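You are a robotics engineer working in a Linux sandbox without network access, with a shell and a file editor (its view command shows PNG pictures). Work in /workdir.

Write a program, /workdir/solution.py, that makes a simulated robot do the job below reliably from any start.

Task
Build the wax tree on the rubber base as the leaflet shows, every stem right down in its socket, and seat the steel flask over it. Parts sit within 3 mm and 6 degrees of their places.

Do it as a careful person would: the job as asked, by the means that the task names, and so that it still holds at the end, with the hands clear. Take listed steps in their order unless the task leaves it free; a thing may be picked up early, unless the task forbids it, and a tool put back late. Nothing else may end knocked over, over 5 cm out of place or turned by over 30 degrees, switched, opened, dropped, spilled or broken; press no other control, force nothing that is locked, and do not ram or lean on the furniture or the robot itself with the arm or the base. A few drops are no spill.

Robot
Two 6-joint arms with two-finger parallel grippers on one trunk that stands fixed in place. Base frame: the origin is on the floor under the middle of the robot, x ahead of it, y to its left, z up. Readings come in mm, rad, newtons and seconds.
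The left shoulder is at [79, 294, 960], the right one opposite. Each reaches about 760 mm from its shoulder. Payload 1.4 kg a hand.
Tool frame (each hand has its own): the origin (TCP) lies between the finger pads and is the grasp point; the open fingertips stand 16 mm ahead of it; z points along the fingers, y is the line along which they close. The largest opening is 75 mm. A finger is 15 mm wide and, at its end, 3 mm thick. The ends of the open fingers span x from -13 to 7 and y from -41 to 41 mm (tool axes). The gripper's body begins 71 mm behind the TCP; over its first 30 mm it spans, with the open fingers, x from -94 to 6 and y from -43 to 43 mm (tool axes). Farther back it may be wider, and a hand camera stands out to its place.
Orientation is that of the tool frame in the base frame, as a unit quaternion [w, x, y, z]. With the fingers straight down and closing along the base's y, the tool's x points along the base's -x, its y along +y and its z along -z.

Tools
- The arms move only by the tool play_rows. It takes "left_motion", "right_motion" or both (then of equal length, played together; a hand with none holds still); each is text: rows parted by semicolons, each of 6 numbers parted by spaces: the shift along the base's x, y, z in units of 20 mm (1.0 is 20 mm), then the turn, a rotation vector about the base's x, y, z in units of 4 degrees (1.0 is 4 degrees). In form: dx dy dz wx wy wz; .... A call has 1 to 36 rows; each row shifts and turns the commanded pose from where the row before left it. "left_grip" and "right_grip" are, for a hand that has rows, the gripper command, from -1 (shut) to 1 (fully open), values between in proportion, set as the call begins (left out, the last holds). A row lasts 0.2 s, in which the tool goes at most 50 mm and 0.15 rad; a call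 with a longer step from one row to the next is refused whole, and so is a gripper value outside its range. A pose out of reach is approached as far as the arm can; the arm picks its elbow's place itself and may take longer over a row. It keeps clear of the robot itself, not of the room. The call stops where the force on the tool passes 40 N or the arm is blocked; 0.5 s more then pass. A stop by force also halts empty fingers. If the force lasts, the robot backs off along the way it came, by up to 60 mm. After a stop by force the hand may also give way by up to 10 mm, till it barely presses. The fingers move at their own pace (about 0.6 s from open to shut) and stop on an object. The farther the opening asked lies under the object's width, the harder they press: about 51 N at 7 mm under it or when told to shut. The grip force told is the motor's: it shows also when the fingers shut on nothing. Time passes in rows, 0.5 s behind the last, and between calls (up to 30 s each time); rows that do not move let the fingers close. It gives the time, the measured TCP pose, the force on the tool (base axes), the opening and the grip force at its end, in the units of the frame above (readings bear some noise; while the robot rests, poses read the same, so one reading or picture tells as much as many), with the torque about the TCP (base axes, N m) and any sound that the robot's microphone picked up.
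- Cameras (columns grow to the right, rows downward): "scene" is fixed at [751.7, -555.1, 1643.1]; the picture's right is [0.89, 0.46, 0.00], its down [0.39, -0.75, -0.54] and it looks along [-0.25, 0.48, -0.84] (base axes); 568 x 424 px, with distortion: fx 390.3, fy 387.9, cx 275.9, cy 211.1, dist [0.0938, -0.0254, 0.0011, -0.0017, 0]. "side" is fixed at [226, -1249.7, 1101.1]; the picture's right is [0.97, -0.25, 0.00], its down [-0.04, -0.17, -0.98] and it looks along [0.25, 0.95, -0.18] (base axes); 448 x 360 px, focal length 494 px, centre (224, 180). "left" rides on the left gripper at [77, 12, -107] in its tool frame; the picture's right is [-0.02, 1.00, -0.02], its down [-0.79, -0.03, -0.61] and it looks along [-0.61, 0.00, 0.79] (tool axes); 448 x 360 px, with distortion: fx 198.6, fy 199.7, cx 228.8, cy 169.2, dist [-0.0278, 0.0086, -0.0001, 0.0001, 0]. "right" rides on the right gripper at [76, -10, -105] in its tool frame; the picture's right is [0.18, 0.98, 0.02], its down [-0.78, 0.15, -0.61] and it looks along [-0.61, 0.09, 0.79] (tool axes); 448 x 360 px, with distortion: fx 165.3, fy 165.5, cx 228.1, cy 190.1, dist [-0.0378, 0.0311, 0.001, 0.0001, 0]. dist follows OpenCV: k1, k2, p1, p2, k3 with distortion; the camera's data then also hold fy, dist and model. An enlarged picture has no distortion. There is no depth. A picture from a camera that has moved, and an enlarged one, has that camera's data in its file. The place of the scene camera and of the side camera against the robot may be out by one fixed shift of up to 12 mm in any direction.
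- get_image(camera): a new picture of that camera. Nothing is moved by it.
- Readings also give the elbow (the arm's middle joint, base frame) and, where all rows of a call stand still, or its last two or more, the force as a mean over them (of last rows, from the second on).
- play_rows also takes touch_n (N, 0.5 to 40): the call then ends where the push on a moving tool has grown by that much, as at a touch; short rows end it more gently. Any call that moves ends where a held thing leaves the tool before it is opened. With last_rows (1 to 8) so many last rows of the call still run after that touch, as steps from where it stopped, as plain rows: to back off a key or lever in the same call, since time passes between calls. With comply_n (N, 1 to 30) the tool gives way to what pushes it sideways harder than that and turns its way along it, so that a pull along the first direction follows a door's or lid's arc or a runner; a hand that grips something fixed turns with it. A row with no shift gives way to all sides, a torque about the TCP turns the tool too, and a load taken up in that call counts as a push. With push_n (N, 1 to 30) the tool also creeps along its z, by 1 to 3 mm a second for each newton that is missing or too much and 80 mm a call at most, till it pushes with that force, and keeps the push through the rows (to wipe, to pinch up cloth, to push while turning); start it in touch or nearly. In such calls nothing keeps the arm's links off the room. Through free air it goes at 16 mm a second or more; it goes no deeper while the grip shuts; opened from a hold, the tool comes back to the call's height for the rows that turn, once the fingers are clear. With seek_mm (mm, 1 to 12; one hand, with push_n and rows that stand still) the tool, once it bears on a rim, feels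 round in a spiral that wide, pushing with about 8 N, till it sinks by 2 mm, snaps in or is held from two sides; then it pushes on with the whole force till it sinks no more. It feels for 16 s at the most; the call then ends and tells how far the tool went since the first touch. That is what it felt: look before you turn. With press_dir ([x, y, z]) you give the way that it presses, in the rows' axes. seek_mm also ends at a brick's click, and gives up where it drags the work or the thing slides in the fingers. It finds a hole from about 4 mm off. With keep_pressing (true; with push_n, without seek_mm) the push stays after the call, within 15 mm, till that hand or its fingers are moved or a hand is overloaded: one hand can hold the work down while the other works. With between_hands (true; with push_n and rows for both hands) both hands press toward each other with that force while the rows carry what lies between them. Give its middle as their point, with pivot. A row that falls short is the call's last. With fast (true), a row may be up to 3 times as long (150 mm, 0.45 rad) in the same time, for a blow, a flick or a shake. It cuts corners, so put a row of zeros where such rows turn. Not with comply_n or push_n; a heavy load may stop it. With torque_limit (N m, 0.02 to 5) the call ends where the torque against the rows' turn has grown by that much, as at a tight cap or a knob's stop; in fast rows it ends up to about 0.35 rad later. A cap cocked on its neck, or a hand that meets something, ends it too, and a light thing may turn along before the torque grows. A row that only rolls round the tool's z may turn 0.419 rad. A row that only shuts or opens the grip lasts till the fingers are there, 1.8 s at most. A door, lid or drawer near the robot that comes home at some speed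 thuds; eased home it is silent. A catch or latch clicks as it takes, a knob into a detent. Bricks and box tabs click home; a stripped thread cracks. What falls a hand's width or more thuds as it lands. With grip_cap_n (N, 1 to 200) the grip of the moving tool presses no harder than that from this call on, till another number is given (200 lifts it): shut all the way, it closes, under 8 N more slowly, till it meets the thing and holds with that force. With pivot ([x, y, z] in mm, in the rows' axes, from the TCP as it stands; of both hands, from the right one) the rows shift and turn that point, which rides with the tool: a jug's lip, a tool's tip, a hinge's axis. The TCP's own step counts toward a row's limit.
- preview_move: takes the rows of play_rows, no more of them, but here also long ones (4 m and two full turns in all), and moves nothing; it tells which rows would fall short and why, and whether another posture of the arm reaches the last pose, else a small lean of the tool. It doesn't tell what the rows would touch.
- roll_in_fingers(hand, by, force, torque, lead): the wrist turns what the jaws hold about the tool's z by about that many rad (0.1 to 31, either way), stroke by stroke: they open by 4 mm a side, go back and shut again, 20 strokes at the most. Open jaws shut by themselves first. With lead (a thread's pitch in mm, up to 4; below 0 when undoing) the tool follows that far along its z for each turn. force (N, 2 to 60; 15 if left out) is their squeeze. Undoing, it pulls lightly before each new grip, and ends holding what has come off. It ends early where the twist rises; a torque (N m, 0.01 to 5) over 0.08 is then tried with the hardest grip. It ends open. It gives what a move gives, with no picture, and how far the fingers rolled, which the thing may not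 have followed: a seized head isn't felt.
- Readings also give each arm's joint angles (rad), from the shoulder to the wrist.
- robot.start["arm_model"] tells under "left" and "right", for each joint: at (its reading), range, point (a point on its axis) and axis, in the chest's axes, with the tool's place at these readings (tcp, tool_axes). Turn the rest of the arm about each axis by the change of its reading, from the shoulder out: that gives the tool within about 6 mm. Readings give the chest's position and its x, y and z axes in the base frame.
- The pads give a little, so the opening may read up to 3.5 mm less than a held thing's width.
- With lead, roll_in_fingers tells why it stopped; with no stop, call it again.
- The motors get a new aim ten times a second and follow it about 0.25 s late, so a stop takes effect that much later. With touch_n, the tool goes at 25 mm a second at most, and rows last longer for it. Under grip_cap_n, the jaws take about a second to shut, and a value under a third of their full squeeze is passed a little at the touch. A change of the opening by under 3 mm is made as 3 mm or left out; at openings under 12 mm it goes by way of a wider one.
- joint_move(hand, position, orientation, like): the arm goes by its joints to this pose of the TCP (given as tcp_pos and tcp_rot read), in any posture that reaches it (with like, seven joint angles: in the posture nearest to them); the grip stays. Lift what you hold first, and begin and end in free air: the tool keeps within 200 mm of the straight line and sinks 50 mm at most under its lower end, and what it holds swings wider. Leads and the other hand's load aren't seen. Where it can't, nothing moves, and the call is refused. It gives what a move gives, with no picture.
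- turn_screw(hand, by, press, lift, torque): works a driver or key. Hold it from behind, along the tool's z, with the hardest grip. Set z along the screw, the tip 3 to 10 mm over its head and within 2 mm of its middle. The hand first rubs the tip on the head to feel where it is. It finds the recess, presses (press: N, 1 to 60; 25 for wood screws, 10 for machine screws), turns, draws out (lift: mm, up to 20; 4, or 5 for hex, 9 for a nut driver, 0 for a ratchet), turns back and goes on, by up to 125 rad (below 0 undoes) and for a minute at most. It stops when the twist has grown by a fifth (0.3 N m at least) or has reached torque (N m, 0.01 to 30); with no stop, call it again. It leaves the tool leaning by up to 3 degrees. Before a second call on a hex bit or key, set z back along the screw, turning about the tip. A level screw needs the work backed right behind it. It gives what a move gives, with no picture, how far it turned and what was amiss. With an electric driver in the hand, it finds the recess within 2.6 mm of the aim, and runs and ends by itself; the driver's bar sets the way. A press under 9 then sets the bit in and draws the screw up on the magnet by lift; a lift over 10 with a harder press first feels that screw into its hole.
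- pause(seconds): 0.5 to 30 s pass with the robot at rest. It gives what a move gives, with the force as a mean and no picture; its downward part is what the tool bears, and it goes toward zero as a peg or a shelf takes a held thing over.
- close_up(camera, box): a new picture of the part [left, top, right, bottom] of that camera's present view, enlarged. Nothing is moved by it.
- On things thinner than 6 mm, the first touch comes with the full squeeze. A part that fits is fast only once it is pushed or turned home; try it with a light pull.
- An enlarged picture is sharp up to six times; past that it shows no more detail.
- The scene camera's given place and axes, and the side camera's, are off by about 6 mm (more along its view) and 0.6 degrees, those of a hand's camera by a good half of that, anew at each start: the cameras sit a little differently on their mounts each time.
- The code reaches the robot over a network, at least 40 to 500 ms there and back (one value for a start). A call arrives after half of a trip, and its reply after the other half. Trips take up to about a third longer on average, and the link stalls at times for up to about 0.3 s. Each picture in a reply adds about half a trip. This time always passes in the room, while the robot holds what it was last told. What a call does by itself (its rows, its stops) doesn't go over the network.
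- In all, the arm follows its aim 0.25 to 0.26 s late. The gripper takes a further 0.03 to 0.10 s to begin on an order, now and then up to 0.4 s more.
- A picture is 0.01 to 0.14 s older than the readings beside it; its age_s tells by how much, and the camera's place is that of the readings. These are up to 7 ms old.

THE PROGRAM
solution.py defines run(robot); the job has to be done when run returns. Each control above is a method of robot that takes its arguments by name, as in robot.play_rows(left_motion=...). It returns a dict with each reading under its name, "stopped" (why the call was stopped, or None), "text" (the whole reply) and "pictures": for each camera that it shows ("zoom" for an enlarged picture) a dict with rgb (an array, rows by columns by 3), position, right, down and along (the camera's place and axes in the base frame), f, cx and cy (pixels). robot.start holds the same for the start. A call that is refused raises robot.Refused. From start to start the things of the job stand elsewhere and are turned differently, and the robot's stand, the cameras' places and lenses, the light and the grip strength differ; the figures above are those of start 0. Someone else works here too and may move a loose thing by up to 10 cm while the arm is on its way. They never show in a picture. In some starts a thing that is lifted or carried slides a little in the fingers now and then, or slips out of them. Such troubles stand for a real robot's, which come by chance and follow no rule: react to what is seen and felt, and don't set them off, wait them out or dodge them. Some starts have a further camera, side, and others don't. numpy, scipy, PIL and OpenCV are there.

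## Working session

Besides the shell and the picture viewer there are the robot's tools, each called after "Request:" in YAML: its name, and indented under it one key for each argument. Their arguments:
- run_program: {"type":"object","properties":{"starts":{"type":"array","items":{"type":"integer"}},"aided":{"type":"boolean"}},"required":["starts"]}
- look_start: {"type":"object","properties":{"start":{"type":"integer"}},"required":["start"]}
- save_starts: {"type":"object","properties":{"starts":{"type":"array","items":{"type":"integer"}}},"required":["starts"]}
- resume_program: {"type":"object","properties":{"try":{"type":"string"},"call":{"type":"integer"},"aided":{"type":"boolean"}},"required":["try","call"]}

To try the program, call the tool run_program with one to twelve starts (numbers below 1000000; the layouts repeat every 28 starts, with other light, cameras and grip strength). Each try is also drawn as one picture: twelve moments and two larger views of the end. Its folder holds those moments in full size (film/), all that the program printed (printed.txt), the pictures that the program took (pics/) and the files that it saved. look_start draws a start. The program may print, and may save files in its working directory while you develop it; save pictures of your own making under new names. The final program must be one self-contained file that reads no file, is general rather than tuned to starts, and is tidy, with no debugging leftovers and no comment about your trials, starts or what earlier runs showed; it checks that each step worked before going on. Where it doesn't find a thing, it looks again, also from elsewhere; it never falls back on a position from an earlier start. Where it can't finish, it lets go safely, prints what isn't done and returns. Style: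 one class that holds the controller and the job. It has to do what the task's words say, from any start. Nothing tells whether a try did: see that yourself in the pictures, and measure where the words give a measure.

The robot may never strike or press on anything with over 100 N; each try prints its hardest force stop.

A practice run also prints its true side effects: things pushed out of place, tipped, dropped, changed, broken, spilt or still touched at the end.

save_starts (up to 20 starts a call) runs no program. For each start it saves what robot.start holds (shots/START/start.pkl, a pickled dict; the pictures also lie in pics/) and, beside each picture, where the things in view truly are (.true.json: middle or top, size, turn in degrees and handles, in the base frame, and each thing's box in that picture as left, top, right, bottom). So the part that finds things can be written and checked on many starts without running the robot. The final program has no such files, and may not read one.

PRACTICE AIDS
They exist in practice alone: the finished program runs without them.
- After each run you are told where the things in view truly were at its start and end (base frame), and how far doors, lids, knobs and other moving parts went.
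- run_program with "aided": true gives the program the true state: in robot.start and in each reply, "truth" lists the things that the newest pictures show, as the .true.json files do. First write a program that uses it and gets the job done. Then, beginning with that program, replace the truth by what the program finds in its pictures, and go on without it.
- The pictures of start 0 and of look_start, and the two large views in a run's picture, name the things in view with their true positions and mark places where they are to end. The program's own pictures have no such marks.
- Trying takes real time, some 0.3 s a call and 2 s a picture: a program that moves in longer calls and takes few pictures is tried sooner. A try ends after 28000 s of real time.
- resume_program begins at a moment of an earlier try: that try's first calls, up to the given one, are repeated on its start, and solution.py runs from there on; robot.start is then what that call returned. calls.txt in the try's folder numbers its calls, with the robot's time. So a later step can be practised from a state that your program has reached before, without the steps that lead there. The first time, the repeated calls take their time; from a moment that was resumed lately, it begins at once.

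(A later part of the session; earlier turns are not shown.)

```bash
cd /workdir && cat src/h_hand.py
```

```text
    # ------------------------------------------------------------ taking and letting go

    def travel(self, arm, q):
        path = self.route(arm, q, self.body(arm.other))
        if path is None:
            raise RuntimeError(f"no clear way for the {arm.name} arm")
        arm.free_trim = arm.trim
        self.follow(arm, path)

    def arrive(self, arm, poses, focus, watched, across):
        """Takes a hand to the first of the poses that it will work in, and posts the other hand to watch.

        watched lists parts and where they will be.
        """
        postures = joints(arm, np.array(poses))
        path = self.route(arm, postures[0])
        if path is None:
            raise RuntimeError(f"no clear way for the {arm.name} arm")
        scenery = self.scenery_round(focus) + self.arm_scenery(arm, postures[-1], 2.5) + [prop(thing.kind.shape, T) for thing, T in watched if thing is arm.load]
        groups = [nearest_few(apply(T, thing.kind.studs), focus) for thing, T in watched]
        distance = max([190] + [3.2 * thing.kind.shape.radius for thing, _ in watched])
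        body = bulk(arm, np.vstack([path[::3], postures]), 0, arm.width)
        self.take_post(arm.other, focus, across, distance, body, groups, scenery, apply(body.T @ arm.load.T, arm.load.kind.studs) if self.is_laden(arm) else ())
        self.travel(arm, postures[0])

    def observe(self, arm, thing, marks=(), strict=False):
        """Looks at a part with both hands' cameras, and at the parts that mark its seat.

        One of those has to show, and so has the part, unless it goes out of sight on its way
        into the seat. If strict, it has to show to the working hand unless something hides it.
        """
        before, sightings, proof = self.belief(), [], 0
        for look, seer in ((self.look, arm.camera), (self.watch, arm)):
            thing.proof = 0
            sightings.append(look(seer, [*marks, thing]))
            proof += thing.proof
        seen = np.any(sightings, axis=0)
        if strict and not sightings[0][-1] and self.shown(arm.camera, thing) > 0.7:
            seen[-1] = False
        entering = marks and arm.load and self.misfit(thing, thing.bound_for).height < thing.bound_for.depth
        hidden = entering and not seen[-1] and all(self.shown(watcher.camera, thing) < 0.5 for watcher in self.arms)
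        lacking = [thing] * (proof < 0 or not (seen[-1] or hidden)) + list(marks[-1:]) * (not seen[:-1].any())
        if lacking:
            self.return_to(before)
            self.doubted += lacking
            self.snags.append(self.world(arm.other.camera)[:3, 3])
            raise RuntimeError(f"the {lacking[0].kind.name} is not where it was")

    def make_up(self, arm, share):
        """Aims from now on so as to make up for a share of what the joints have missed."""
        arm.trim = np.clip(arm.trim + share * (arm.goal - arm.q), -arm.errors[0] - 0.13, -arm.errors[0] + 0.13)

    def come_again(self, arm, T, run_up):
        """Backs off and comes to T anew, so that the joints stop as they did the last time."""
        q = joints(arm, T)
        self.follow(arm, [*straight_path(arm, tool_at(arm, arm.goal), tool_at(arm, q + run_up), 4), *np.linspace(q + run_up, q, 8)])
        self.note_arrival(arm, q + run_up)  # DEV

    def back_out(self, arm):
        """Leaves a tight place by the way that was noted for it."""
        way, arm.way_out = arm.way_out, None
        if way is not None:
            self.slide(arm, shift(way) @ tool_at(arm, arm.goal), 3 + np.linalg.norm(way) / 40)

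    def dock(self, arm, thing, grip):
        """Brings open fingers round a part. Gives how far they are off the grip, between the pads."""
        def off_by(height, strict=False):
            self.unsettle(thing, 0.5)
            self.observe(arm, thing, strict=strict)
            miss = difference(shift(height * Z) @ self.world(thing) @ grip.T @ shift(10 * Z), arm.T @ shift(10 * Z))
            log(f"  dock [{self.robot.n}]", height, miss[:3].round(1), (miss[3:] / DEG).round(), "F", arm.force.round())  # DEV
            return miss

        tolerance = np.r_[np.array([1.3, 1.8, 1.3]) * max(thing.kind.catch, 1 if grip.width else 1.6), np.full(3, 0.1 if grip.rough else 0.06)]
        self.snags.append(self.world(arm.camera)[:3, 3])
        miss = off_by(0, self.failures < 4) + STANDOFF * np.eye(6)[2]
        if np.any(np.abs(miss) > [20, 20, 20, 0.35, 0.35, 0.35]) or not self.has_room(arm, thing, self.world(thing) @ grip.T, grip.width, grip.opening):
            raise RuntimeError(f"the {thing.kind.name} lies otherwise than it seemed")
        hover, back = grip.hover, Z if grip.hover else -arm.T[:3, 2]
        run_up, unloaded = run_up_for(arm, self.world(thing) @ grip.T, 12 * back), arm.force
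        arm.way_out = STANDOFF * back
        self.make_up(arm, 1)
        trim, up, short = arm.trim, np.r_[arm.T[2, :3], 0, 0, 0], 0
        for attempt in range(10):
            self.come_again(arm, shift(hover * Z) @ self.world(thing) @ grip.T, run_up)
            miss, push = off_by(hover), (arm.force - unloaded) @ back
            if np.all(np.abs(miss - up * np.clip(up @ miss, -hover / 4, hover / 4)) < tolerance * (1 + 0.12 * attempt + (push > 6))):
                if hover:
                    self.slide(arm, shift(-(hover + grip.press + short + up @ miss) * Z) @ tool_at(arm, arm.goal), 2)
                if hover * grip.width:  # a ring rocks under shut fingertips, so they are not checked again
                    miss = off_by(0)
                    short = np.clip(up @ miss, 0, 3)
                if not hover * grip.width or np.all(np.abs(miss - up * np.clip(up @ miss, -grip.press, 0)) < tolerance * [2, 1.6, 2 + grip.press * (0.25 + 0.1 * attempt), 2, 2, 2]):
                    self.snags.pop()
                    return miss
                if up @ miss > 7:
                    break
            elif push > 8 or np.linalg.norm(arm.motion[:3, :6] @ (arm.trim - trim)) > 18:
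                break
            else:
                self.make_up(arm, 0.7)
        raise RuntimeError(f"the {arm.name} hand does not get round the {thing.kind.name}")

    def shut(self, arm, squeeze):
        self.follow(arm, 4 * [arm.goal], **{f"{arm.name}_grip": -1.0, "grip_cap_n": squeeze})

    def grasp(self, arm, thing, grip):
        """Shuts a hand that stands off a part on it. A hub is brittle, so a second hand shuts on it more gently."""
        miss, arm.grip, arm.tries = self.dock(arm, thing, grip), grip, 0
        self.shut(arm, thing.kind.squeeze * (0.4 if thing.kind is HUB and thing is arm.other.load else 1))
        log("  closed", arm.width, self.reply[f"{arm.name}_gripper_force"])  # DEV
        if not 0.35 * grip.width < arm.width < grip.width + (7 if grip.rough or thing.kind in BULKY else 0.5):
            self.doubted.append(thing)
            self.release(arm)
            raise RuntimeError(f"the {arm.name} hand did not get hold of the {thing.kind.name}")
        free = np.array([1, 0, 1, 0, 1, 0])  # the pads leave these as they were
        T = grip.swing @ inverse(nudge(grip.T @ shift(10 * Z), miss * free) @ shift(-10 * Z))
        J = adjoint(inverse(T)) @ (free[:, None] * self.relation(arm, thing)[1])
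        self.assume(thing, arm, T, J @ self.doubt @ J.T + spread(0.3, grip.rough * np.array([4, 10, 4])))
        arm.load, thing.seat, thing.seated, thing.handled = thing, None, False, True
        self.unsettle(thing, 3)

    def approach(self, arm, thing, grip, lift):
        """Brings a hand to where it stands off a part, and the other hand to watch."""
        T = self.world(thing) @ grip.T
        log("PICK" if grip.width else "DRAW", thing.kind.name, self.middle(thing).round(), arm.name, round(grip.width, 1), inverse(grip.T)[:3, 2:].T.ravel().round(1), "pitch", round(np.arcsin(min(-T[2, 2], 1)) / DEG), *[lift.round()] * (not grip.width))  # DEV
        self.set_opening(arm, grip.width + grip.opening)
        sight = T[:3, :3] @ unit(arm.mount[:3, 3])
        self.arrive(arm, [T @ shift(-STANDOFF * Z), shift(lift) @ T, T], apply(T, 10 * Z), [(thing, self.world(thing))], skew(sight))
        if thing.parent is self.bench and thing.kind not in BULKY:
            self.check_turn(thing)

    def draw(self, thing, arm, hook, pull):
        """Moves a ring with the fingertips, bearing down on it harder after each failure, and looks where it has got to."""
        self.approach(arm, thing, hook, pull)
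        thing.handled |= not thing.rest.holder
        self.dock(arm, thing, hook)
        start, force = tool_at(arm, arm.goal), -0.5 * bool(hook.hover) * np.clip(self.failures, 1, 5) * Z
        for T in (start, shift(pull) @ start):
            self.slide(arm, pressing(arm, T, apply(T, 16 * Z), force), 3)
            log("  pressed", (arm.T[:3, 3] - T[:3, 3]).round(1), arm.force.round())  # DEV
        self.relax(arm)
        self.back_out(arm)
        before = thing.T
        self.lose(thing)
        self.search(thing.kind)
        thing.checked = thing.found and np.dot(gap(before, thing.T), (1, 50)) > 15
        if not thing.checked:
            raise RuntimeError(f"the {thing.kind.name} did not follow the fingers")

    def is_stuck(self, arm):
        """Whether the rack has come up with a ring: then the hand feels its weight, and the stem does not show."""
        if self.robot.pause(seconds=1)[f"{arm.name}_ft_force"][2] > -1.8:
            return False
        stem = apply(self.world(arm.load), arm.load.kind.tip + np.outer((1, 4, 7), Z))
        self.take_post(arm.other, stem[0], [X, Y], 170, None, 2 * [stem], self.scenery_round(stem[0]) + self.arm_scenery(arm, arm.q, 2.5))
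        arm.load.proof = 0
        self.look(arm.other.camera, [arm.load])
        log("STUCK?", arm.load.proof)  # DEV
        return arm.load.proof < 1

    def pick(self, arm, thing, grip):
        lift, in_rack = self.lift_for(thing), self.is_in_rack(thing)
        self.approach(arm, thing, grip, lift)
        self.grasp(arm, thing, grip)
        start, arm.way_out = tool_at(arm, arm.goal), lift
        self.back_out(arm)
        if in_rack and self.is_stuck(arm):
            self.slide(arm, start, 2)
            self.lose(thing)
            self.release(arm)
            raise RuntimeError(f"the {thing.kind.name} stuck in the rack")
        if self.is_laden(arm):
            self.make_up(arm, 0.8)
            self.follow(arm, 3 * [arm.goal])
        self.observe(arm, thing)
        self.make_up(arm, 0.8)
        log("  in hand", (difference(grip.T, inverse(thing.T)) * [1, 1, 1, 57, 57, 57]).round(1))  # DEV

    def hand_over(self, giver, offer, grip):
        taker, thing = giver.other, giver.load
        log("PASS", *self.note, grip.width, inverse(grip.T)[:3, 2:].T.ravel().round(1))  # DEV
        self.set_opening(taker, grip.width + grip.opening)
        self.arrive(giver, [tool_at(giver, offer)], apply(tool_at(giver, offer), 10 * Z), [], Z)
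        self.observe(giver, thing)
        self.travel(taker, joints(taker, self.world(thing) @ grip.T @ shift(-STANDOFF * Z)))
        self.grasp(taker, thing, grip)
        taker.way_out = None
        self.release(giver)
        if thing.kind is HUB:
            self.shut(taker, HUB.squeeze)
        self.observe(taker, thing)
        log("  in hand", (difference(grip.T, inverse(thing.T)) * [1, 1, 1, 57, 57, 57]).round(1))  # DEV

    def release(self, arm):
        """Opens a hand and draws it back."""
        self.relax(arm)
        self.follow(arm, [arm.goal])
        arm.load, arm.way_out = None, -STANDOFF * arm.T[:3, 2]
        self.set_opening(arm, arm.width + min(arm.grip.opening, OPEN_TO_LEAVE))
        self.back_out(arm)

    def lower(self, arm, T, height):
        """Brings what a hand holds to some height over a pose on the bench, and down."""
        thing = arm.load
        log("SET", thing.kind.name, T[:3, 3], arm.name)  # DEV
        self.arrive(arm, [shift(z * Z) @ T @ inverse(thing.T) for z in (height, 0)], T[:3, 3], [(thing, T)], Z)
        self.observe(arm, thing)
        for camera in (arm.camera, arm.other.camera):
            self.get_bearings(camera, 2)
        self.make_up(arm, 1)
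        arm.way_out = (height + 5) * Z
        self.slide(arm, shift(-3 * Z) @ T @ inverse(thing.T), 2.5)

    def rake(self, arm, seat, twin):
        """Lowers the flask over a part that no hand reaches and draws it along, tilted so that its trailing edge keeps to the bench."""
        T, pull = self.world(seat), seat.pulls[-1]
        T = shift(T[:3, 3]) @ turn(4 * DEG * np.cross(unit(pull), Z)) @ twin
        self.lower(arm, T, 60)
        for way in (-6 * Z, pull - (6 + len(seat.pulls)) * Z):  # the arm sags less as it draws in
            self.slide(arm, shift(way) @ T @ inverse(self.flask.T), 3)
            log("  raked", self.world(self.flask)[:3, 2:].T.ravel().round(2), arm.force.round())  # DEV
        self.relax(arm)
        self.back_out(arm)
        self.assume(seat.catch, self.bench, shift(seat.pulls[-4]) @ seat.catch.T, seat.catch.rest.doubt)
        self.flask.bound_for = self.seats_away(self.flask, 200)[0]
        self.lose(seat.catch)

    def set_down(self, arm, seat, twin):
        """Lays what a hand holds on the bench."""
        thing = arm.load
        self.lower(arm, self.world(seat) @ twin, 25)
        self.assume(thing, self.bench, seat.T, seat.rest.doubt / 9)
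        thing.rest, thing.seat, thing.seated = seat.rest, seat, thing is self.base
        self.release(arm)
        self.observe(arm, thing)

    def put_aside(self, arm):
        """Lets what a hand holds go just over a free place of the bench, however it may come to lie."""
        thing, body = arm.load, self.body(arm)
        low = min(self.surface(thing)[:, 2].min(), hand_studs(body)[..., 2].min() - 3) - self.bench.T[2, 3]
        middle = self.middle(thing) * [1, 1, 0]
        poses = np.array([shift(spot + (2 - low) * Z) @ turn(yaw * Z) @ shift(-middle) @ arm.T
                          for spot in self.free_spots(thing, 8) for yaw in np.arange(0, 360, 15) * DEG])
        costs = self.grip_costs(arm, poses, arm.width, 0, 25 * Z, OPEN_TO_LEAVE, self.obstacles())
        log("ASIDE", thing.kind.name, costs.min())  # DEV
        if costs.min() == np.inf:
            self.go_home(arm)
            raise RuntimeError(f"no place to put the {thing.kind.name}")
        T = poses[self.vary(costs).argmin()]
        self.arrive(arm, [shift(25 * Z) @ T, T], T[:3, 3], [], Z)
        self.slide(arm, T, 3)
        self.lose(thing)
        self.release(arm)

    # ------------------------------------------------------------ fitting

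    def misfit(self, thing, seat):
        """How far a part's tip is beside and above its place in a seat, and by how much the part leans and is twisted."""
        tip = shift(thing.kind.tip)
        miss = min((difference(self.world(seat.parent) @ seat.T @ twin @ tip, self.world(thing) @ tip) for twin in thing.kind.twins),
                   key=lambda miss: miss[3:] @ miss[3:])
        return Record(aside=np.hypot(*miss[:2]), height=miss[2], lean=np.hypot(*miss[3:5]), twist=abs(miss[5]),
                      all=miss,  # DEV
                      )

    def sits_well(self, thing, grace=0):
        """Whether a part is right down in its seat and not twisted by more than a few degrees."""
        miss = self.misfit(thing, thing.seat)
        return miss.aside < (5 if thing.kind is FLASK else 2.8) and miss.height < 2.5 and (thing.kind is FLASK or miss.twist < (3 + max(thing.refits, grace)) * DEG)

    def check_fit(self, arm, thing, seat, touched):
        hubs = [hub for hub in self.things if hub.kind is HUB and hub.seated]
        self.unsettle(thing, touched)
        self.unsettle(seat.parent, touched)
        self.observe(arm, thing, (hubs or [self.base]) * (thing.kind is HUB) + [seat.parent])
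        self.note_fit(arm, thing, seat)  # DEV
        return self.misfit(thing, seat)

    def insert(self, arm, seat, twin):
        """Brings what a hand holds over a seat and down into it. Lets go only once it is seen to be in."""
        thing, kind = arm.load, arm.load.kind
        log("INSERT", kind.name, arm.name, (self.world(seat.parent) @ seat.T)[:3, 2])  # DEV

        def tool(height):
            return self.world(seat.parent) @ seat.T @ twin @ shift(height * Z) @ inverse(thing.T)

        mouth = tool(seat.depth) @ thing.T
        focus, axis = apply(mouth, kind.tip), mouth[:3, 2]
        across = unit(np.cross(axis, (tool(seat.depth) @ arm.mount)[:3, 3] - focus))
        watched = [(thing, tool(height) @ thing.T) for height in {seat.depth, seat.clear}] + [(seat.parent, self.world(seat.parent))]
        self.arrive(arm, [tool(seat.clear + 22), tool(0), tool(seat.depth)], focus, watched, across)
        self.check_fit(arm, thing, seat, 0.5)
        self.make_up(arm, 1)
        if not self.line_up(arm, seat, tool):
            self.base.checked, arm.tries = False, arm.tries + 1
            raise RuntimeError(f"the {kind.name} does not go in")
        self.attach(thing, seat.parent)
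        thing.seat, thing.checked = seat, False
        self.release(arm)
        self.check_fit(arm, thing, seat, 2)
        thing.seated = self.sits_well(thing)
        if not thing.seated:
            thing.refits += 1
            raise RuntimeError(f"the {kind.name} sits badly")

    def line_up(self, arm, seat, tool):
        """Comes to a seat's mouth again and again till the part is right over it, then pushes it home. Tells whether it went in."""
        thing, place, axis = arm.load, self.world(seat), self.world(seat)[:3, 2]
        height, run_up, held_off = seat.clear + 2, run_up_for(arm, tool(seat.depth), 12 * axis), 0
        for attempt in range(18):
            arm.way_out = (seat.clear + 22 - height) * axis
            self.come_again(arm, tool(height), run_up)
            miss = self.check_fit(arm, thing, seat, 0.2)
            held_off = (held_off + 1) * (miss.height > height + 4)
            if thing.kind in TIERS and gap(place, self.world(seat))[0] > 5.5:  # the hand shoves the tree, so this grip will not do
                arm.tries += 1
                break
            if held_off > 2 or not self.has_room(arm, thing, tool(0), arm.width, 0, slack=2.5):
                break
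            if height > seat.depth + 2 and miss.aside < 4:
                height = max(height - 28, seat.depth + 2)
            elif miss.aside < thing.kind.catch * (0.8 + 0.03 * attempt) and miss.lean < 3 * DEG and not held_off:
                if self.push_home(arm, seat, tool):
                    return True
                continue
            self.make_up(arm, 0.6)
        return False

    def push_home(self, arm, seat, tool):
        """Pushes a part that hovers over its seat down, circling where it catches. Draws it out again if that fails or the seat gives way."""
        thing, place = arm.load, self.world(seat)
        axis, miss, stuck, stalls = place[:3, 2], self.misfit(thing, seat), False, 0
        aim = seat.depth - 5.5
        T = shift((aim - miss.height) * axis) @ tool_at(arm, arm.goal)
        while stalls < 3 and max(miss.aside, gap(place, self.world(seat))[0] - 1) < 1.5 + thing.kind.catch:
            arm.way_out = (seat.clear + 22 - aim) * axis
            self.slide(arm, T, 1.8 if aim > seat.depth - 12 else 3)
            if stuck:
                self.wiggle(arm, self.world(thing), 1.5 + 0.7 * stalls, (1 if thing.kind in TIERS else 4 + 1.5 * stalls) * DEG)
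            before, miss = miss, self.check_fit(arm, thing, seat, 1 + stuck)
            if aim < 0 and miss.height < 1.5 + 0.4 * stalls:
                return True
            stuck = miss.height > max(aim + 2.5, 1.5)
            stalls += stuck and miss.height > before.height - 1.5
            aim = max(miss.height - (3.5 + stalls if stuck else 5 if miss.height > seat.depth - 4.5 else 20), -2 - stalls)
            T = tool(aim)
            if thing.kind is SPRUE:  # the bare base may slide, and only a straight push gets past its rubber lip
                T = pressing(arm, tool(miss.height - 2), self.world(thing)[:3, 3], -(1.2 + stalls) * axis) if stuck else T
                place = self.world(seat)
        self.slide(arm, tool(seat.depth + 5), 3)
        return False
```

```bash
cd /workdir && cat src/i_plan.py
```

```text
    # ------------------------------------------------------------ choosing grips and places

    def vary(self, costs):
        """Costs, upset the more the more steps have just failed, so that the next try differs."""
        return costs + min(self.failures, 4) * (2 * self.random.random() + self.random.random(np.shape(costs)))

    def snag_costs(self, eyes):
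        """What it costs to have a hand's camera near where it was when one of the last steps failed."""
        return sum(8 * np.exp(-np.sum((eyes[..., :3, 3] - snag) ** 2, axis=-1) / 50 ** 2) for snag in self.snags[-8:])

    def grip_costs(self, arm, tools, widths, cost, lift, opening, obstacles, held=False, wary=False):
        """Adds what it costs to have the tool at each pose, to come or go with open fingers and to lift.

        A grip that is held already may do with smaller margins. A wary hand keeps out of
        room that has not been seen to be free, unless looking again and again has not helped.
        """
        stages = joints(arm, np.array([tools, tools @ shift(-STANDOFF * Z), shift(lift) @ tools]))
        spare, deepest = leeway(arm, stages).min(0), 5 + 15 * max(self.failures - 1, 0) if wary else np.inf
        cost = cost + np.where(spare > 0.02 - 0.06 * held, 0.25 / np.maximum(spare, 0.02), np.inf)
        if wary:
            cost = cost + self.snag_costs(tools @ shift(-STANDOFF * Z) @ arm.mount)
        for q, weight in zip(stages, (10 if wary else 15, 5, 3)):
            live = np.isfinite(cost)
            if live.any():
                spans = [np.broadcast_to(span, live.shape)[live] for span in (widths, widths + opening)]
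                room, dip = self.clearance(bulk(arm, q[live], *spans), obstacles)
                cost[live] += np.where((room > 1 - 1.5 * held) & (dip < deepest), weight / np.clip(room, 1, 25), np.inf) + np.sqrt(dip)
        return cost

    def has_room(self, arm, thing, T, width, opening, slack=1):
        """Whether a hand can get to a pose round a part that is not quite where it was planned."""
        q = joints(arm, T)
        return leeway(arm, q) > -0.05 * slack and self.clearance(bulk(arm, q, width, width + opening), self.obstacles(thing))[0][0] > -0.5 * slack ** 2

    def lift_for(self, thing):
        return (45 if thing.kind is FLASK else 30) * Z if thing.parent is self.bench else (thing.seat.clear + 20) * self.world(thing)[:3, 2]

    def taking_costs(self, arm, thing, T, lift=30 * Z, gone=()):
        kind, grips = thing.kind, thing.kind.grips
        costs = np.where(grips.rough & (self.is_in_rack(thing) or thing.parent in self.things), np.inf, own_costs(kind))
        return self.grip_costs(arm, T @ kind.twins[:, None] @ grips.T, grips.width, costs, lift, grips.opening, self.obstacles(thing, *gone), wary=True)

    def fitting_costs(self, arm, seat, tree=(), gone=(), held=False):
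        """What each twin of each grip, or of the grip that is held, costs at a seat. The hand's camera should see the part's tip."""
        kind, T = seat.kind, self.world(seat.parent) @ seat.T
        grips = Record(T=inverse(arm.load.T)[None], width=arm.width, rough=arm.grip.rough) if held else kind.grips
        tools, ousted = T @ kind.twins[:, None] @ grips.T, [thing for thing in self.things if thing.seat is seat or thing.kind is kind is BASE]
        obstacles = self.obstacles(*ousted, *gone) + [apply(item.T, studs(item.shape, 5)) for item in tree]
        if seat.parent is self.bench:
            return self.grip_costs(arm, tools, grips.width, 0, 25 * Z, OPEN_TO_LEAVE, obstacles, held)
        if kind is HUB:  # the palm has to keep well off the sprue's top
            obstacles.append(apply(self.world(seat.parent), SPRUE.studs + 8 * Z))
        cost = self.grip_costs(arm, tools, grips.width, np.where(grips.rough, np.inf, 0), (seat.clear + 22) * T[:3, 2], OPEN_TO_LEAVE, obstacles, held)
        live = np.isfinite(cost)
        if kind is not FLASK:
            cost += 10 * ~in_view(arm.camera.lens, (inverse(tools @ arm.mount) @ T @ shift(kind.tip - 15 * Z))[..., :3, 3], 0.02)
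        if kind in TIERS and live.any():
            marks = apply(T, kind.tip + seat.depth * Z + np.array([(0, y, z) for y in (-4, 4) for z in (2, 9)]))
            tree = tree or [item for item in self.scenery() if item.owner and item.owner.seat and item.owner not in ousted]
            cost[live] += 10 * (1 - visible_share(marks, (tools[live] @ arm.mount)[:, :3, 3], tree))
        return cost

    def ways_to_fit(self, thing, T, lift, fitting):
        """For each seat, given its fitting costs: the cheapest way to get a part there from T, as (cost, arm, grip)."""
        kind, ways = thing.kind, [[] for _ in fitting]
        for arm in self.arms:
            taking = self.vary(self.taking_costs(arm, thing, T, lift))
            for costs, found in zip(fitting, ways):
                onward = np.minimum(onward_costs(arm, thing, taking.min(0), costs), relay_costs(kind))
                found.append(((taking + onward).min(), arm, cheapest(kind, kind.grips, taking + onward)))
        return [min(found, key=lambda way: way[0]) for found in ways]

    def seat_costs(self, seat):
        return {arm: self.fitting_costs(arm, seat).min(0) for arm in self.arms}

    def hindrance(self, thing, seat):
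        """The loose part, if any, without which the hands could take a part and get at its seat."""
        for other in self.small_parts() + [self.flask] * self.flask.found:
            if (other is not thing and any(self.taking_costs(arm, thing, self.world(thing), self.lift_for(thing), [other]).min() < np.inf for arm in self.arms)
                    and any(self.fitting_costs(arm, seat, gone=[other]).min() < np.inf for arm in self.arms)):
                return other
        return None

    def meeting(self, giver, costs):
        """The cheapest way to pass on what a hand holds, given what each grip costs the other: (cost, the giver's posture, that grip)."""
        taker, kind = giver.other, giver.load.kind
        offers = np.tile(np.eye(4), (50000, 1, 1))
        offers[:, :3, :3] = Rotation.random(len(offers), self.random).as_matrix()
        offers[:, :3, 3] = self.random.uniform([280, -150, 80], [540, 150, 320], (len(offers), 3)) + self.bench.T[:3, 3]
        giving = joints(giver, np.array([offers, offers @ shift(-STANDOFF * Z)]))
        live = leeway(giver, giving).min(0) > 0.25
        offers, giving, obstacles, best = offers[live], giving[:, live], self.obstacles(), (np.inf, None, None)
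        ease = 0.08 * np.abs(giving[0] - giver.goal).sum(1)
        ease += (offers[:, 2, 3] - self.bench.T[2, 3] - 80) / 150 + 2 * np.exp(-self.room_for()[cells(offers[:, :3, 3])] / 30)  # best low over the bare bench
        for _ in range(40):
            cost, grip = PASSING_COST + costs.min(), cheapest(kind, kind.grips, costs)
            if cost + 2 >= best[0]:
                break
            costs.flat[costs.argmin()] = np.inf
            taking = joints(taker, np.array([offers @ giver.load.T @ grip.T @ shift(-back * Z) for back in (0, STANDOFF)]))
            spare = np.minimum(leeway(taker, taking), leeway(giver, giving)).min(0)
            effort = cost + ease + 0.3 / np.maximum(spare, 0.01)
            for n in np.argsort(effort)[:min(25, np.sum((spare > 0.1) & (effort + 0.5 < best[0])))]:
                bodies = bulk(giver, giving[:, n], 0, giver.width), bulk(taker, taking[:, n], 0, 30)
                rooms, dips = np.hstack([self.clearance(body, obstacles) for body in bodies])
                least = min(rooms.min() - 15, arms_distance(*bodies).min())
                total = effort[n] + 25 / np.clip(least, 1e-3, 30) + dips.max() / 5
                if least > 3 and total < best[0]:
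                    best = total, giving[0, n], grip
                    self.note = round(cost, 1), round(least), offers[n, :3, 3].round()  # DEV
        return best

    def way_to_pass(self, giver, fitting):
        """The cheapest meeting from which a part gets to its seat: in the other hand or, if need be, by being passed back."""
        kind = giver.load.kind
        costs = self.vary(passing_costs(giver, kind, giver.load.T, giver.width, min(giver.grip.opening, OPEN_TO_LEAVE)))
        way = self.meeting(giver, costs + fitting[giver.other])
        if way[0] > RELAY_COST - 8:
            way = self.meeting(giver, costs + onward_costs(giver.other, giver.load, costs.min(0), fitting))
        return way

    def room_for(self, *things):
        """For each cell of the bench, how far it is from all but some parts and the bare top."""
        free = cv2.morphologyEx((self.bare > 1).astype(np.uint8), cv2.MORPH_CLOSE, np.ones((3, 3)))
        for points in self.obstacles(*things):
            free[cells(points)] = 0
        return CELL * cv2.distanceTransform(free, cv2.DIST_L2, 5)

    def way_to_swivel(self, thing):
        """The cheapest way to swivel a ring that stands in the rack, best so that its edge comes to face the arm: (cost, arm, prod, push)."""
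        T, ways = self.world(thing), []
        for arm in self.arms:
            costs = -40 * PRODS.sense * np.prod(unit(apply(inverse(T), arm.foot)[:2]))
            costs = self.vary(self.grip_costs(arm, T @ thing.kind.twins[:, None] @ PRODS.T, 0, np.maximum(costs, 0), 0 * Z, 0, self.obstacles(thing), wary=True))
            prod = cheapest(thing.kind, PRODS, costs)
            ways.append((costs.min(), arm, prod, -13 * np.sign(prod.T[1, 3]) * T[:3, 1]))
        return min(ways, key=lambda way: way[0])

    def way_to_draw(self, thing):
        """The cheapest way to draw a lying ring nearer and into the open: (cost, arm, hook, pull)."""
        kind, T, room, obstacles, best = thing.kind, self.world(thing), self.room_for(thing), self.obstacles(thing), (np.inf,)
        tools = T @ kind.twins[:, None] @ hooks(kind).T
        for arm, angle in itertools.product(self.arms, range(0, 360, 15)):
            pulls = apply(turn(angle * DEG * Z), np.outer(range(0, 76, 15), X))
            costs = np.where((tools[..., :3, 2] @ unit(pulls[1]) < -0.4) | (tools[..., 2, 2] < -0.8), 0, np.inf)  # a low hand can only pull toward itself
            rooms = np.minimum(room[cells(T[:3, 3] + pulls)], 60)
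            bother = 0.4 * remoteness(arm, T[:3, 3] + pulls) - 0.3 * rooms
            for k in range(1, len(pulls)):
                if rooms[k] < min(rooms[0] - 3, 20) or bother[k:].min() >= bother[0]:
                    break
                costs = np.maximum(costs, self.grip_costs(arm, tools, 0, hooks(kind).cost, pulls[k], 0, obstacles, wary=True))
                if k > 1 and bother[k] < bother[0]:
                    total = self.vary(2 * costs + bother[k])
                    best = min(best, (total.min(), arm, cheapest(kind, hooks(kind), total), pulls[k]), key=lambda way: way[0])
        return best

    def way_to_rake(self, thing):
        """Where to lower the flask over a small part so as to draw it much nearer, or None."""
        middle, room, best = self.middle(thing) * [1, 1, 0], self.room_for(thing, self.flask), (40, None)
        for arm, angle in itertools.product(self.arms, range(0, 360, 10)):
            pulls = apply(turn(angle * DEG * Z), np.outer(range(0, 181, 10), X))
            pulls = pulls[np.minimum.accumulate(room[cells(middle + pulls)]) > 58]
            gain = len(pulls) > 4 and remoteness(arm, middle) - remoteness(arm, middle + pulls[-4]) - 2 * max(remoteness(arm, middle) - remoteness(arm.other, middle), 0)
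            seat = Record(**vars(self.bench_seat(FLASK, middle, 0)) | {"catch": thing, "pulls": pulls})
            if gain > best[0] and self.fitting_costs(arm, seat, gone=[self.flask]).min() < np.inf:
                best = gain, seat
        return best[1]

    def free_spots(self, thing, count, movable=()):
        """Places on the bare bench with room for a part, well apart, the handiest for both arms first."""
        room = self.room_for(thing, *movable) - min(thing.kind.shape.radius, 57)
        cost = np.where(room > 8, np.linalg.norm(BENCH_GRID - HANDY_PLACE, axis=-1) - 2 * np.minimum(room, 45), np.inf)
        spots = []
        while len(spots) < count and cost.min() < np.inf:
            spots.append(BENCH_GRID.reshape(-1, 3)[cost.argmin()])
            cost[np.linalg.norm(BENCH_GRID - spots[-1], axis=-1) < 40] = np.inf
        return spots

    def bench_seat(self, kind, spot, yaw, rest=None):
        rest = rest or kind.rests[0]
        return Record(rest=rest, catch=None, **vars(make_seat(kind, self.bench, shift(spot - FALL_HEIGHT * (rest in kind.falls) * Z) @ turn(yaw * Z) @ rest.T, 0)))

    def seats_away(self, thing, distance, places=()):
        """Handy places on the bench for a part, if possible at some distance from some points, or else from all other parts."""
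        places = np.array(places or [self.middle(other) for other in self.known(thing)])
        spots = sorted(self.free_spots(thing, 60), key=lambda spot: -min(distance, *np.linalg.norm((places - spot)[:, :2], axis=1)))
        if not spots:
            raise RuntimeError(f"no place to put the {thing.kind.name}")
        return [self.bench_seat(thing.kind, spot, yaw) for spot in spots[:4] for yaw in thing.kind.rests[0].yaws[::3]]

    def way_to_relay(self, arm, fitting):
        """The cheapest place to set a part down so that it can be taken anew with a grip that suits its seat: (cost, place, twin)."""
        thing, best = arm.load, (np.inf,)
        rests = thing.kind.rests[:1] + [thing.rest] * (thing.kind not in TIERS and thing.rest in thing.kind.falls)
        for spot, (rest, yaw) in itertools.product(self.free_spots(thing, 5), [(rest, yaw) for rest in rests for yaw in rest.yaws[::2]]):
            place = self.bench_seat(thing.kind, spot, yaw, rest)
            costs = self.fitting_costs(arm, place, held=True)
            if costs.min() < np.inf:
                cost = 12 + costs.min() + self.ways_to_fit(thing, self.bench.T @ place.T, 30 * Z, [fitting])[0][0]
                best = min(best, (cost, place, thing.kind.twins[costs.argmin()]), key=lambda way: way[0])
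        return best

    def small_parts(self, site=None):
        """The hubs and rings that lie loose on the bench, or only those that lie on a site for the base."""
        return [thing for thing in self.known() if thing.parent is self.bench and thing.kind in (HUB, *TIERS) and not thing.rest.holder
                and (not site or np.linalg.norm((self.surface(thing) - self.world(site)[:3, 3])[:, :2], axis=1).min() < 64)]

    def site_cost(self, site, fetching):
        """How hard it would be to clear a site, to build the tree there and to watch that. fetching is what a ring costs each hand."""
        base, blockers = Record(parent=self.bench, T=site.T), self.small_parts(site)
        sprue = sprue_seat(base)
        hub = hub_seat(sprue, 0)
        tree = [prop(seat.kind.shape, self.world(seat)) for seat in (site, sprue, hub)]
        costs = [min(70, *[(self.fitting_costs(arm, seat, tree[:parts], [self.base, *blockers]) + own_costs(seat.kind)).min()
                           + 2 * fetching[arm] * (seat.parent is hub) for arm in self.arms])
                 for seat, parts in [(flask_seat(base), 1), (hub, 2)] + [(seat, 3) for seat in ring_seats(hub, TIERS[0])]]
        distance = max(np.linalg.norm((site.T[:3, 3] - arm.foot)[:2]) for arm in self.arms)
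        return sum(costs) + sum(4 if thing.kind is HUB else 10 for thing in blockers) + max(distance - 500, 0) / 12
```

```bash
cd /workdir && cat src/j_job.py
```

```text
    # ------------------------------------------------------------ finding the parts

    def go_home(self, arm):
        if np.any(arm.goal != arm.home) and not self.is_laden(arm):
            if self.route(arm, arm.home, self.body(arm.other)) is None:
                self.arrive(arm, [tool_at(arm, arm.home)], self.bench.T[:3, 3] + HANDY_PLACE, [], Z)
            self.travel(arm, arm.home)

    def stand_back(self):
        for arm in self.arms * 2:
            with contextlib.suppress(RuntimeError):
                self.go_home(arm)

    def tour(self, thorough):
        """Searches the bench with the hands' cameras from several places; unless thorough, only till all parts are found."""
        for (aside, slant), (arm, side) in itertools.product(((300, 0.3), (50, 0.8)), zip(self.arms, (1, -1))):
            if not arm.load and (thorough or len(self.known()) < len(self.things)):
                ahead = np.mean([HANDY_PLACE] + [self.middle(thing) for thing in self.known()], axis=0)[0]
                with contextlib.suppress(RuntimeError):
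                    self.take_post(arm, self.bench.T[:3, 3] + [ahead, side * aside, 0], unit(np.array([-0.25, side * slant, 1])), 330)
                    self.scan(arm.camera)
                    self.go_home(arm)

    def survey(self):
        """Gets to know the arms, the parts and the free room on the bench."""
        self.scan(self.fixed_cameras[0])
        for arm in self.arms:
            if not arm.friction.any():
                self.look_at_fingers(arm.camera, arm)
                self.scan(arm.camera)
                self.set_opening(arm, 20)
                self.look_at_fingers(arm.camera, arm)
                self.measure_friction(arm)
        self.scan(self.fixed_cameras[0])
        self.tour(True)
        self.surveyed, self.woodwork = True, self.holders()
        log("missing", [thing.kind.name for thing in self.things if not thing.found], "unsure", [thing.kind.name for thing in self.known() if not thing.sure])  # DEV

    def search(self, kind):
        """Looks for a missing part from where the hands are, then with all cameras and from other places."""
        log("SEARCH", kind.name)  # DEV
        for arm in self.arms:
            if self.missing(kind):
                self.scan(arm.camera)
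        if self.missing(kind):
            self.stand_back()
        for camera in self.fixed_cameras + [arm.camera for arm in self.arms]:
            if self.missing(kind):
                self.scan(camera)
        if self.missing(kind):
            self.tour(False)
        for thing in self.missing(kind):
            thing.handled, self.mistakes = True, []

    def arms_for(self, thing):
        """The arms in the order in which they suit a close look at a part."""
        return sorted(itertools.filterfalse(self.is_laden, self.arms), key=lambda arm: (bool(arm.load), np.linalg.norm(arm.foot - self.middle(thing))))

    def inspect(self, thing):
        """Takes a close look at a part and at the room round it."""
        arm = self.arms_for(thing)[0]
        self.go_home(arm.other)
        self.take_post(arm, self.middle(thing), unit(Z + self.random.normal(0, 0.4, 3)), 230 + 130 * (self.failures % 2))
        thing.checked = True
        log("INSPECT", thing.kind.name)  # DEV
        if not self.look(arm.camera, [thing])[0]:
            self.lose(thing)
        self.scan(arm.camera)

    def find_base(self):
        """Finds where the base is and how it is turned."""
        if not self.base.found:
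            self.search(BASE)
        for arm in self.arms_for(self.base) * self.base.found:
            tree = self.carried_by(self.base)
            self.go_home(arm.other)
            self.take_post(arm, self.middle(self.base), unit(Z - 0.6 * X * bool(tree)), 230 if tree else 190)
            if tree:
                self.check_turn(self.base)
            seen = self.look(arm.camera, [self.base] + tree) if tree else [self.read_hole(arm.camera)]
            if seen[0]:
                self.base.checked = True
                if self.failures > 4 and not any(seen[1:]):  # the tree has come down
                    for thing in tree:
                        self.lose(thing)
                return
        self.lose(self.base)
        raise RuntimeError("the base is not to be seen")

    def check_tree(self, things):
        """Looks at parts of the tree from several sides, and notes whether they still sit well.

        One that does not show where nothing hides it is missing.
        """
        sightings, misses = np.zeros((2, len(things)))
        self.unsettle(self.base, 2)
        for arm in [arm for arm in self.arms * 4 if not arm.load][:4]:
            due = list(itertools.compress(things, sightings < 2))
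            if due:
                focus = np.mean([self.middle(thing) for thing in due], axis=0)
                self.take_post(arm, focus, unit(Z + self.random.normal(0, 0.5, 3)), 170, None,
                               [nearest_few(self.surface(thing), self.middle(thing) + 30 * Z) for thing in due], self.scenery_round(focus))
                seen = self.look(arm.camera, [*{thing.parent: 0 for thing in things}, *things])[-len(things):]
                sightings += seen
                misses += ~seen & [self.shown(arm.camera, thing) > 0.6 for thing in things]
        for thing, seen, missed in zip(things, sightings, misses):
            thing.checked = True
            log("  tree", thing.kind.name, seen, missed, (self.misfit(thing, thing.seat).all * [1, 1, 1, 57, 57, 57]).round(1))  # DEV
            if seen:
                thing.seated = self.sits_well(thing, 2 * thing.seated) or bool(self.carried_by(thing))
            elif (missed > 1 or not thing.seated) and not self.carried_by(thing):
                self.lose(thing)

    # ------------------------------------------------------------ the job

    def occupant(self, seat):
        return next((thing for thing in self.things if thing.seat is seat and thing.seated), None)

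    def steps(self):
        """The leaflet's steps, each as the seats that it fills."""
        yield [sprue_seat(self.base)]
        sprue = self.occupant(sprue_seat(self.base))
        for tier, kind in enumerate(TIERS):
            yield [hub_seat(sprue, tier)]
            yield ring_seats(self.occupant(hub_seat(sprue, tier)), kind)
        yield [flask_seat(self.base)]

    def open_seats(self):
        """What is left of the first step that is not done."""
        return next(filter(None, ([seat for seat in seats if not self.occupant(seat)] for seats in self.steps())), [])

    def choose_site(self):
        """A place for the base where the hands get at all sides of the tree, or None if they do where it is."""
        spots = np.unique(self.free_spots(self.base, 4) + self.free_spots(self.base, 4, self.small_parts()), axis=0)
        sites = [self.bench_seat(BASE, spot, yaw * DEG) for spot in spots for yaw in range(0, 90, 15)]
        racked = list(filter(self.is_in_rack, self.known()))
        fetching = {arm: sum(min(self.taking_costs(arm, ring, self.world(ring)).min(), 18) / len(racked) for ring in racked) for arm in self.arms}
        costs = [self.site_cost(make_seat(BASE, self.bench, self.base.T, 0), fetching) - 5] + [self.site_cost(site, fetching) for site in sites]
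        log("site", np.round([*fetching.values()]), self.base.T[:2, 3].round(), round(costs[0] + 5), round(min(costs[1:], default=0)), sites and sites[np.argmin(costs[1:])].T[:2, 3])  # DEV
        return ([None] + sites)[np.argmin(costs)]

    def move_base(self, site):
        """Picks up the base, or first a part that lies where the base is to go."""
        things = self.small_parts(site)[:1]
        self.fetch(self.seats_away(things[0], 115, [site.T[:3, 3]]) if things else [site], things)

    def fetch(self, seats, things=None):
        """Picks up a part for one of some seats, the hardest seat first."""
        kind = seats[0].kind
        things = things or [thing for thing in self.known() if thing.kind is kind and not thing.seated]
        things = [thing for thing in things if thing.seat in seats] or things
        if not things:
            self.search(kind)
            raise RuntimeError(f"a {kind.name} was missing")
        fitting = [self.seat_costs(seat) for seat in seats]
        ways = [self.ways_to_fit(thing, self.world(thing), self.lift_for(thing), fitting) for thing in things]
        costs = np.minimum([[way[0] for way in row] for row in ways], 1000)
        log("costs", costs.min(1).round(), costs.min(0).round())  # DEV
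        i, j = min(zip(*linear_sum_assignment(costs)), key=lambda pair: costs[pair] - 2 * min(50, *map(np.min, fitting[pair[1]].values())))
        thing, (cost, arm, grip) = things[i], ways[i][j]
        stuck = cost == np.inf and thing.checked and self.failures > 3 or min(map(np.min, fitting[j].values())) == np.inf
        if stuck and seats[j].parent is not self.bench and self.random.random() < 0.7 and self.make_way(thing, seats[j]):
            return
        if cost < np.inf:
            thing.bound_for = seats[j]
            self.pick(arm, thing, grip)
        else:
            self.coax(thing)

    def make_way(self, thing, seat):
        """Picks up what keeps the hands from a part or its seat, or else the flask as a rake. Tells whether either may help."""
        if other := self.hindrance(thing, seat):
            log("CLEAR", other.kind.name)  # DEV
            self.fetch(self.seats_away(other, 110 + other.kind.shape.radius), [other])
        elif self.flask.found and thing in self.small_parts() and self.failures > 5 and (place := self.way_to_rake(thing)):
            log("RAKE", place.T[:3, 3], place.pulls[-1])  # DEV
            self.fetch([place], [self.flask])
        else:
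            return False
        return True

    def coax(self, thing):
        """Moves a ring that no hand can take as it lies, or else looks whether it and the room round it are as they seemed."""
        way = (np.inf,)
        if thing.checked and self.is_in_rack(thing):
            way = self.way_to_swivel(thing)
        elif thing.checked and thing.kind in TIERS and abs(self.world(thing)[2, 1]) > 0.9:
            way = self.way_to_draw(thing)
        if way[0] < np.inf:
            return self.draw(thing, *way[1:])
        if thing.parent is self.bench:
            self.inspect(thing)
        else:
            self.doubted.append(thing)
        raise RuntimeError(f"no hand could take the {thing.kind.name}")

    def deliver(self, arm):
        """Takes what a hand holds a step nearer to its seat: into it, into the other hand or to a better place."""
        kind, seat = arm.load.kind, arm.load.bound_for
        fitting, direct = self.seat_costs(seat), self.vary(self.fitting_costs(arm, seat, held=True)) + RELAY_COST * (arm.tries // 2)
        passing = self.way_to_pass(arm, fitting) if may_pass(arm.load) and direct.min() > PASSING_COST + min(fitting[arm.other].min(), 20) + 4 else (np.inf,)
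        relay = self.way_to_relay(arm, fitting) if min(direct.min(), passing[0]) > RELAY_COST else (np.inf,)
        log("  direct", direct.min().round(1), "passing", round(passing[0], 1), "relay", round(relay[0], 1))  # DEV
        if min(direct.min(), passing[0], relay[0]) == np.inf:
            self.put_aside(arm)
        elif relay[0] < min(direct.min(), passing[0]):
            self.set_down(arm, *relay[1:])
        elif passing[0] < direct.min():
            self.hand_over(arm, *passing[1:])
        elif seat.parent is self.bench:
            (self.rake if seat.catch else self.set_down)(arm, seat, kind.twins[direct.argmin()])
        else:
            self.insert(arm, seat, kind.twins[direct.argmin()])

    def recover(self):
        """After a step has failed: gets the hands clear, and finds out what has become of the parts in question."""
        known = self.known()
        for arm in self.arms:
            if arm.way_out is not None:
                arm.trim = arm.free_trim
                self.back_out(arm)
        for arm in self.arms:
            if arm.load and (arm.width < 0.7 or not self.find_in_hand(arm)):
                if arm.width < 0.35 * arm.grip.width:
                    self.lose(arm.load)
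                else:
                    self.put_aside(arm)
        while self.doubted:
            thing = self.doubted[-1]
            if thing.found and thing.parent is self.bench:
                self.lose(thing)
                for neighbour in filter(self.is_in_rack, self.known() if self.is_in_rack(thing) else ()):
                    self.unsettle(neighbour, 5)
            elif thing.found and thing.parent in self.things:
                self.find_base()
                self.check_tree([thing])
            self.doubted.pop()
        for kind in {thing.kind for thing in known if not thing.found}:
            self.search(kind)
        if self.failures % 3 == 0:
            self.stand_back()

    def next_step(self):
        carrier, seats = next((arm for arm in self.arms if arm.load), None), self.open_seats()
        unchecked = [thing for thing in self.things if thing.kind in TIERS and thing.seated and not thing.checked]
        if not self.surveyed:
            self.survey()
        elif not self.base.checked:
            self.find_base()
        elif carrier and (carrier.load.bound_for.parent is self.bench or carrier.load.bound_for in seats):
            self.deliver(carrier)
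        elif carrier:
            self.put_aside(carrier)
        elif unchecked and seats[0].kind not in TIERS:
            self.find_base()
            self.check_tree(unchecked)
        elif self.base.seated or self.carried_by(self.base) or not (site := self.choose_site()):
            self.fetch(seats)
        else:
            self.move_base(site)

    def build(self):
        """Works through the leaflet till it is done, or till step after step has brought nothing."""
        most = idle = 0
        while self.open_seats() and idle < 50:
            self.checkpoint()  # DEV
            try:
                if self.troubled:
                    self.recover()
                self.troubled = False
                self.next_step()
            except (RuntimeError, ValueError, cv2.error, self.robot.Refused) as trouble:
                log(f"TROUBLE [{self.robot.n}]", trouble)  # DEV
                self.troubled, self.failures = str(trouble), self.failures + 1
            done = sum(thing.seated for thing in self.things)
            idle, self.failures = (0, 0) if done > most else (idle + 1, self.failures)
            most = max(most, done)

    def finish(self):
        """Puts down what is still held, takes the hands clear and tells how far the job got."""
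        for arm in self.arms * 3:
            with contextlib.suppress(RuntimeError, self.robot.Refused):
                self.back_out(arm)
                if arm.load:
                    self.put_aside(arm)
                self.go_home(arm)
        left = [thing.kind.name for thing in self.things[1:] if not thing.seated]
        print(f"Not done ({self.troubled or 'no headway'}). Not in place: {', '.join(left)}." if left else "The tree is built and the flask is seated.")


def run(robot):
    builder = WaxTreeBuilder(robot)
    try:
        builder.build()
    finally:
        builder.finish()
```

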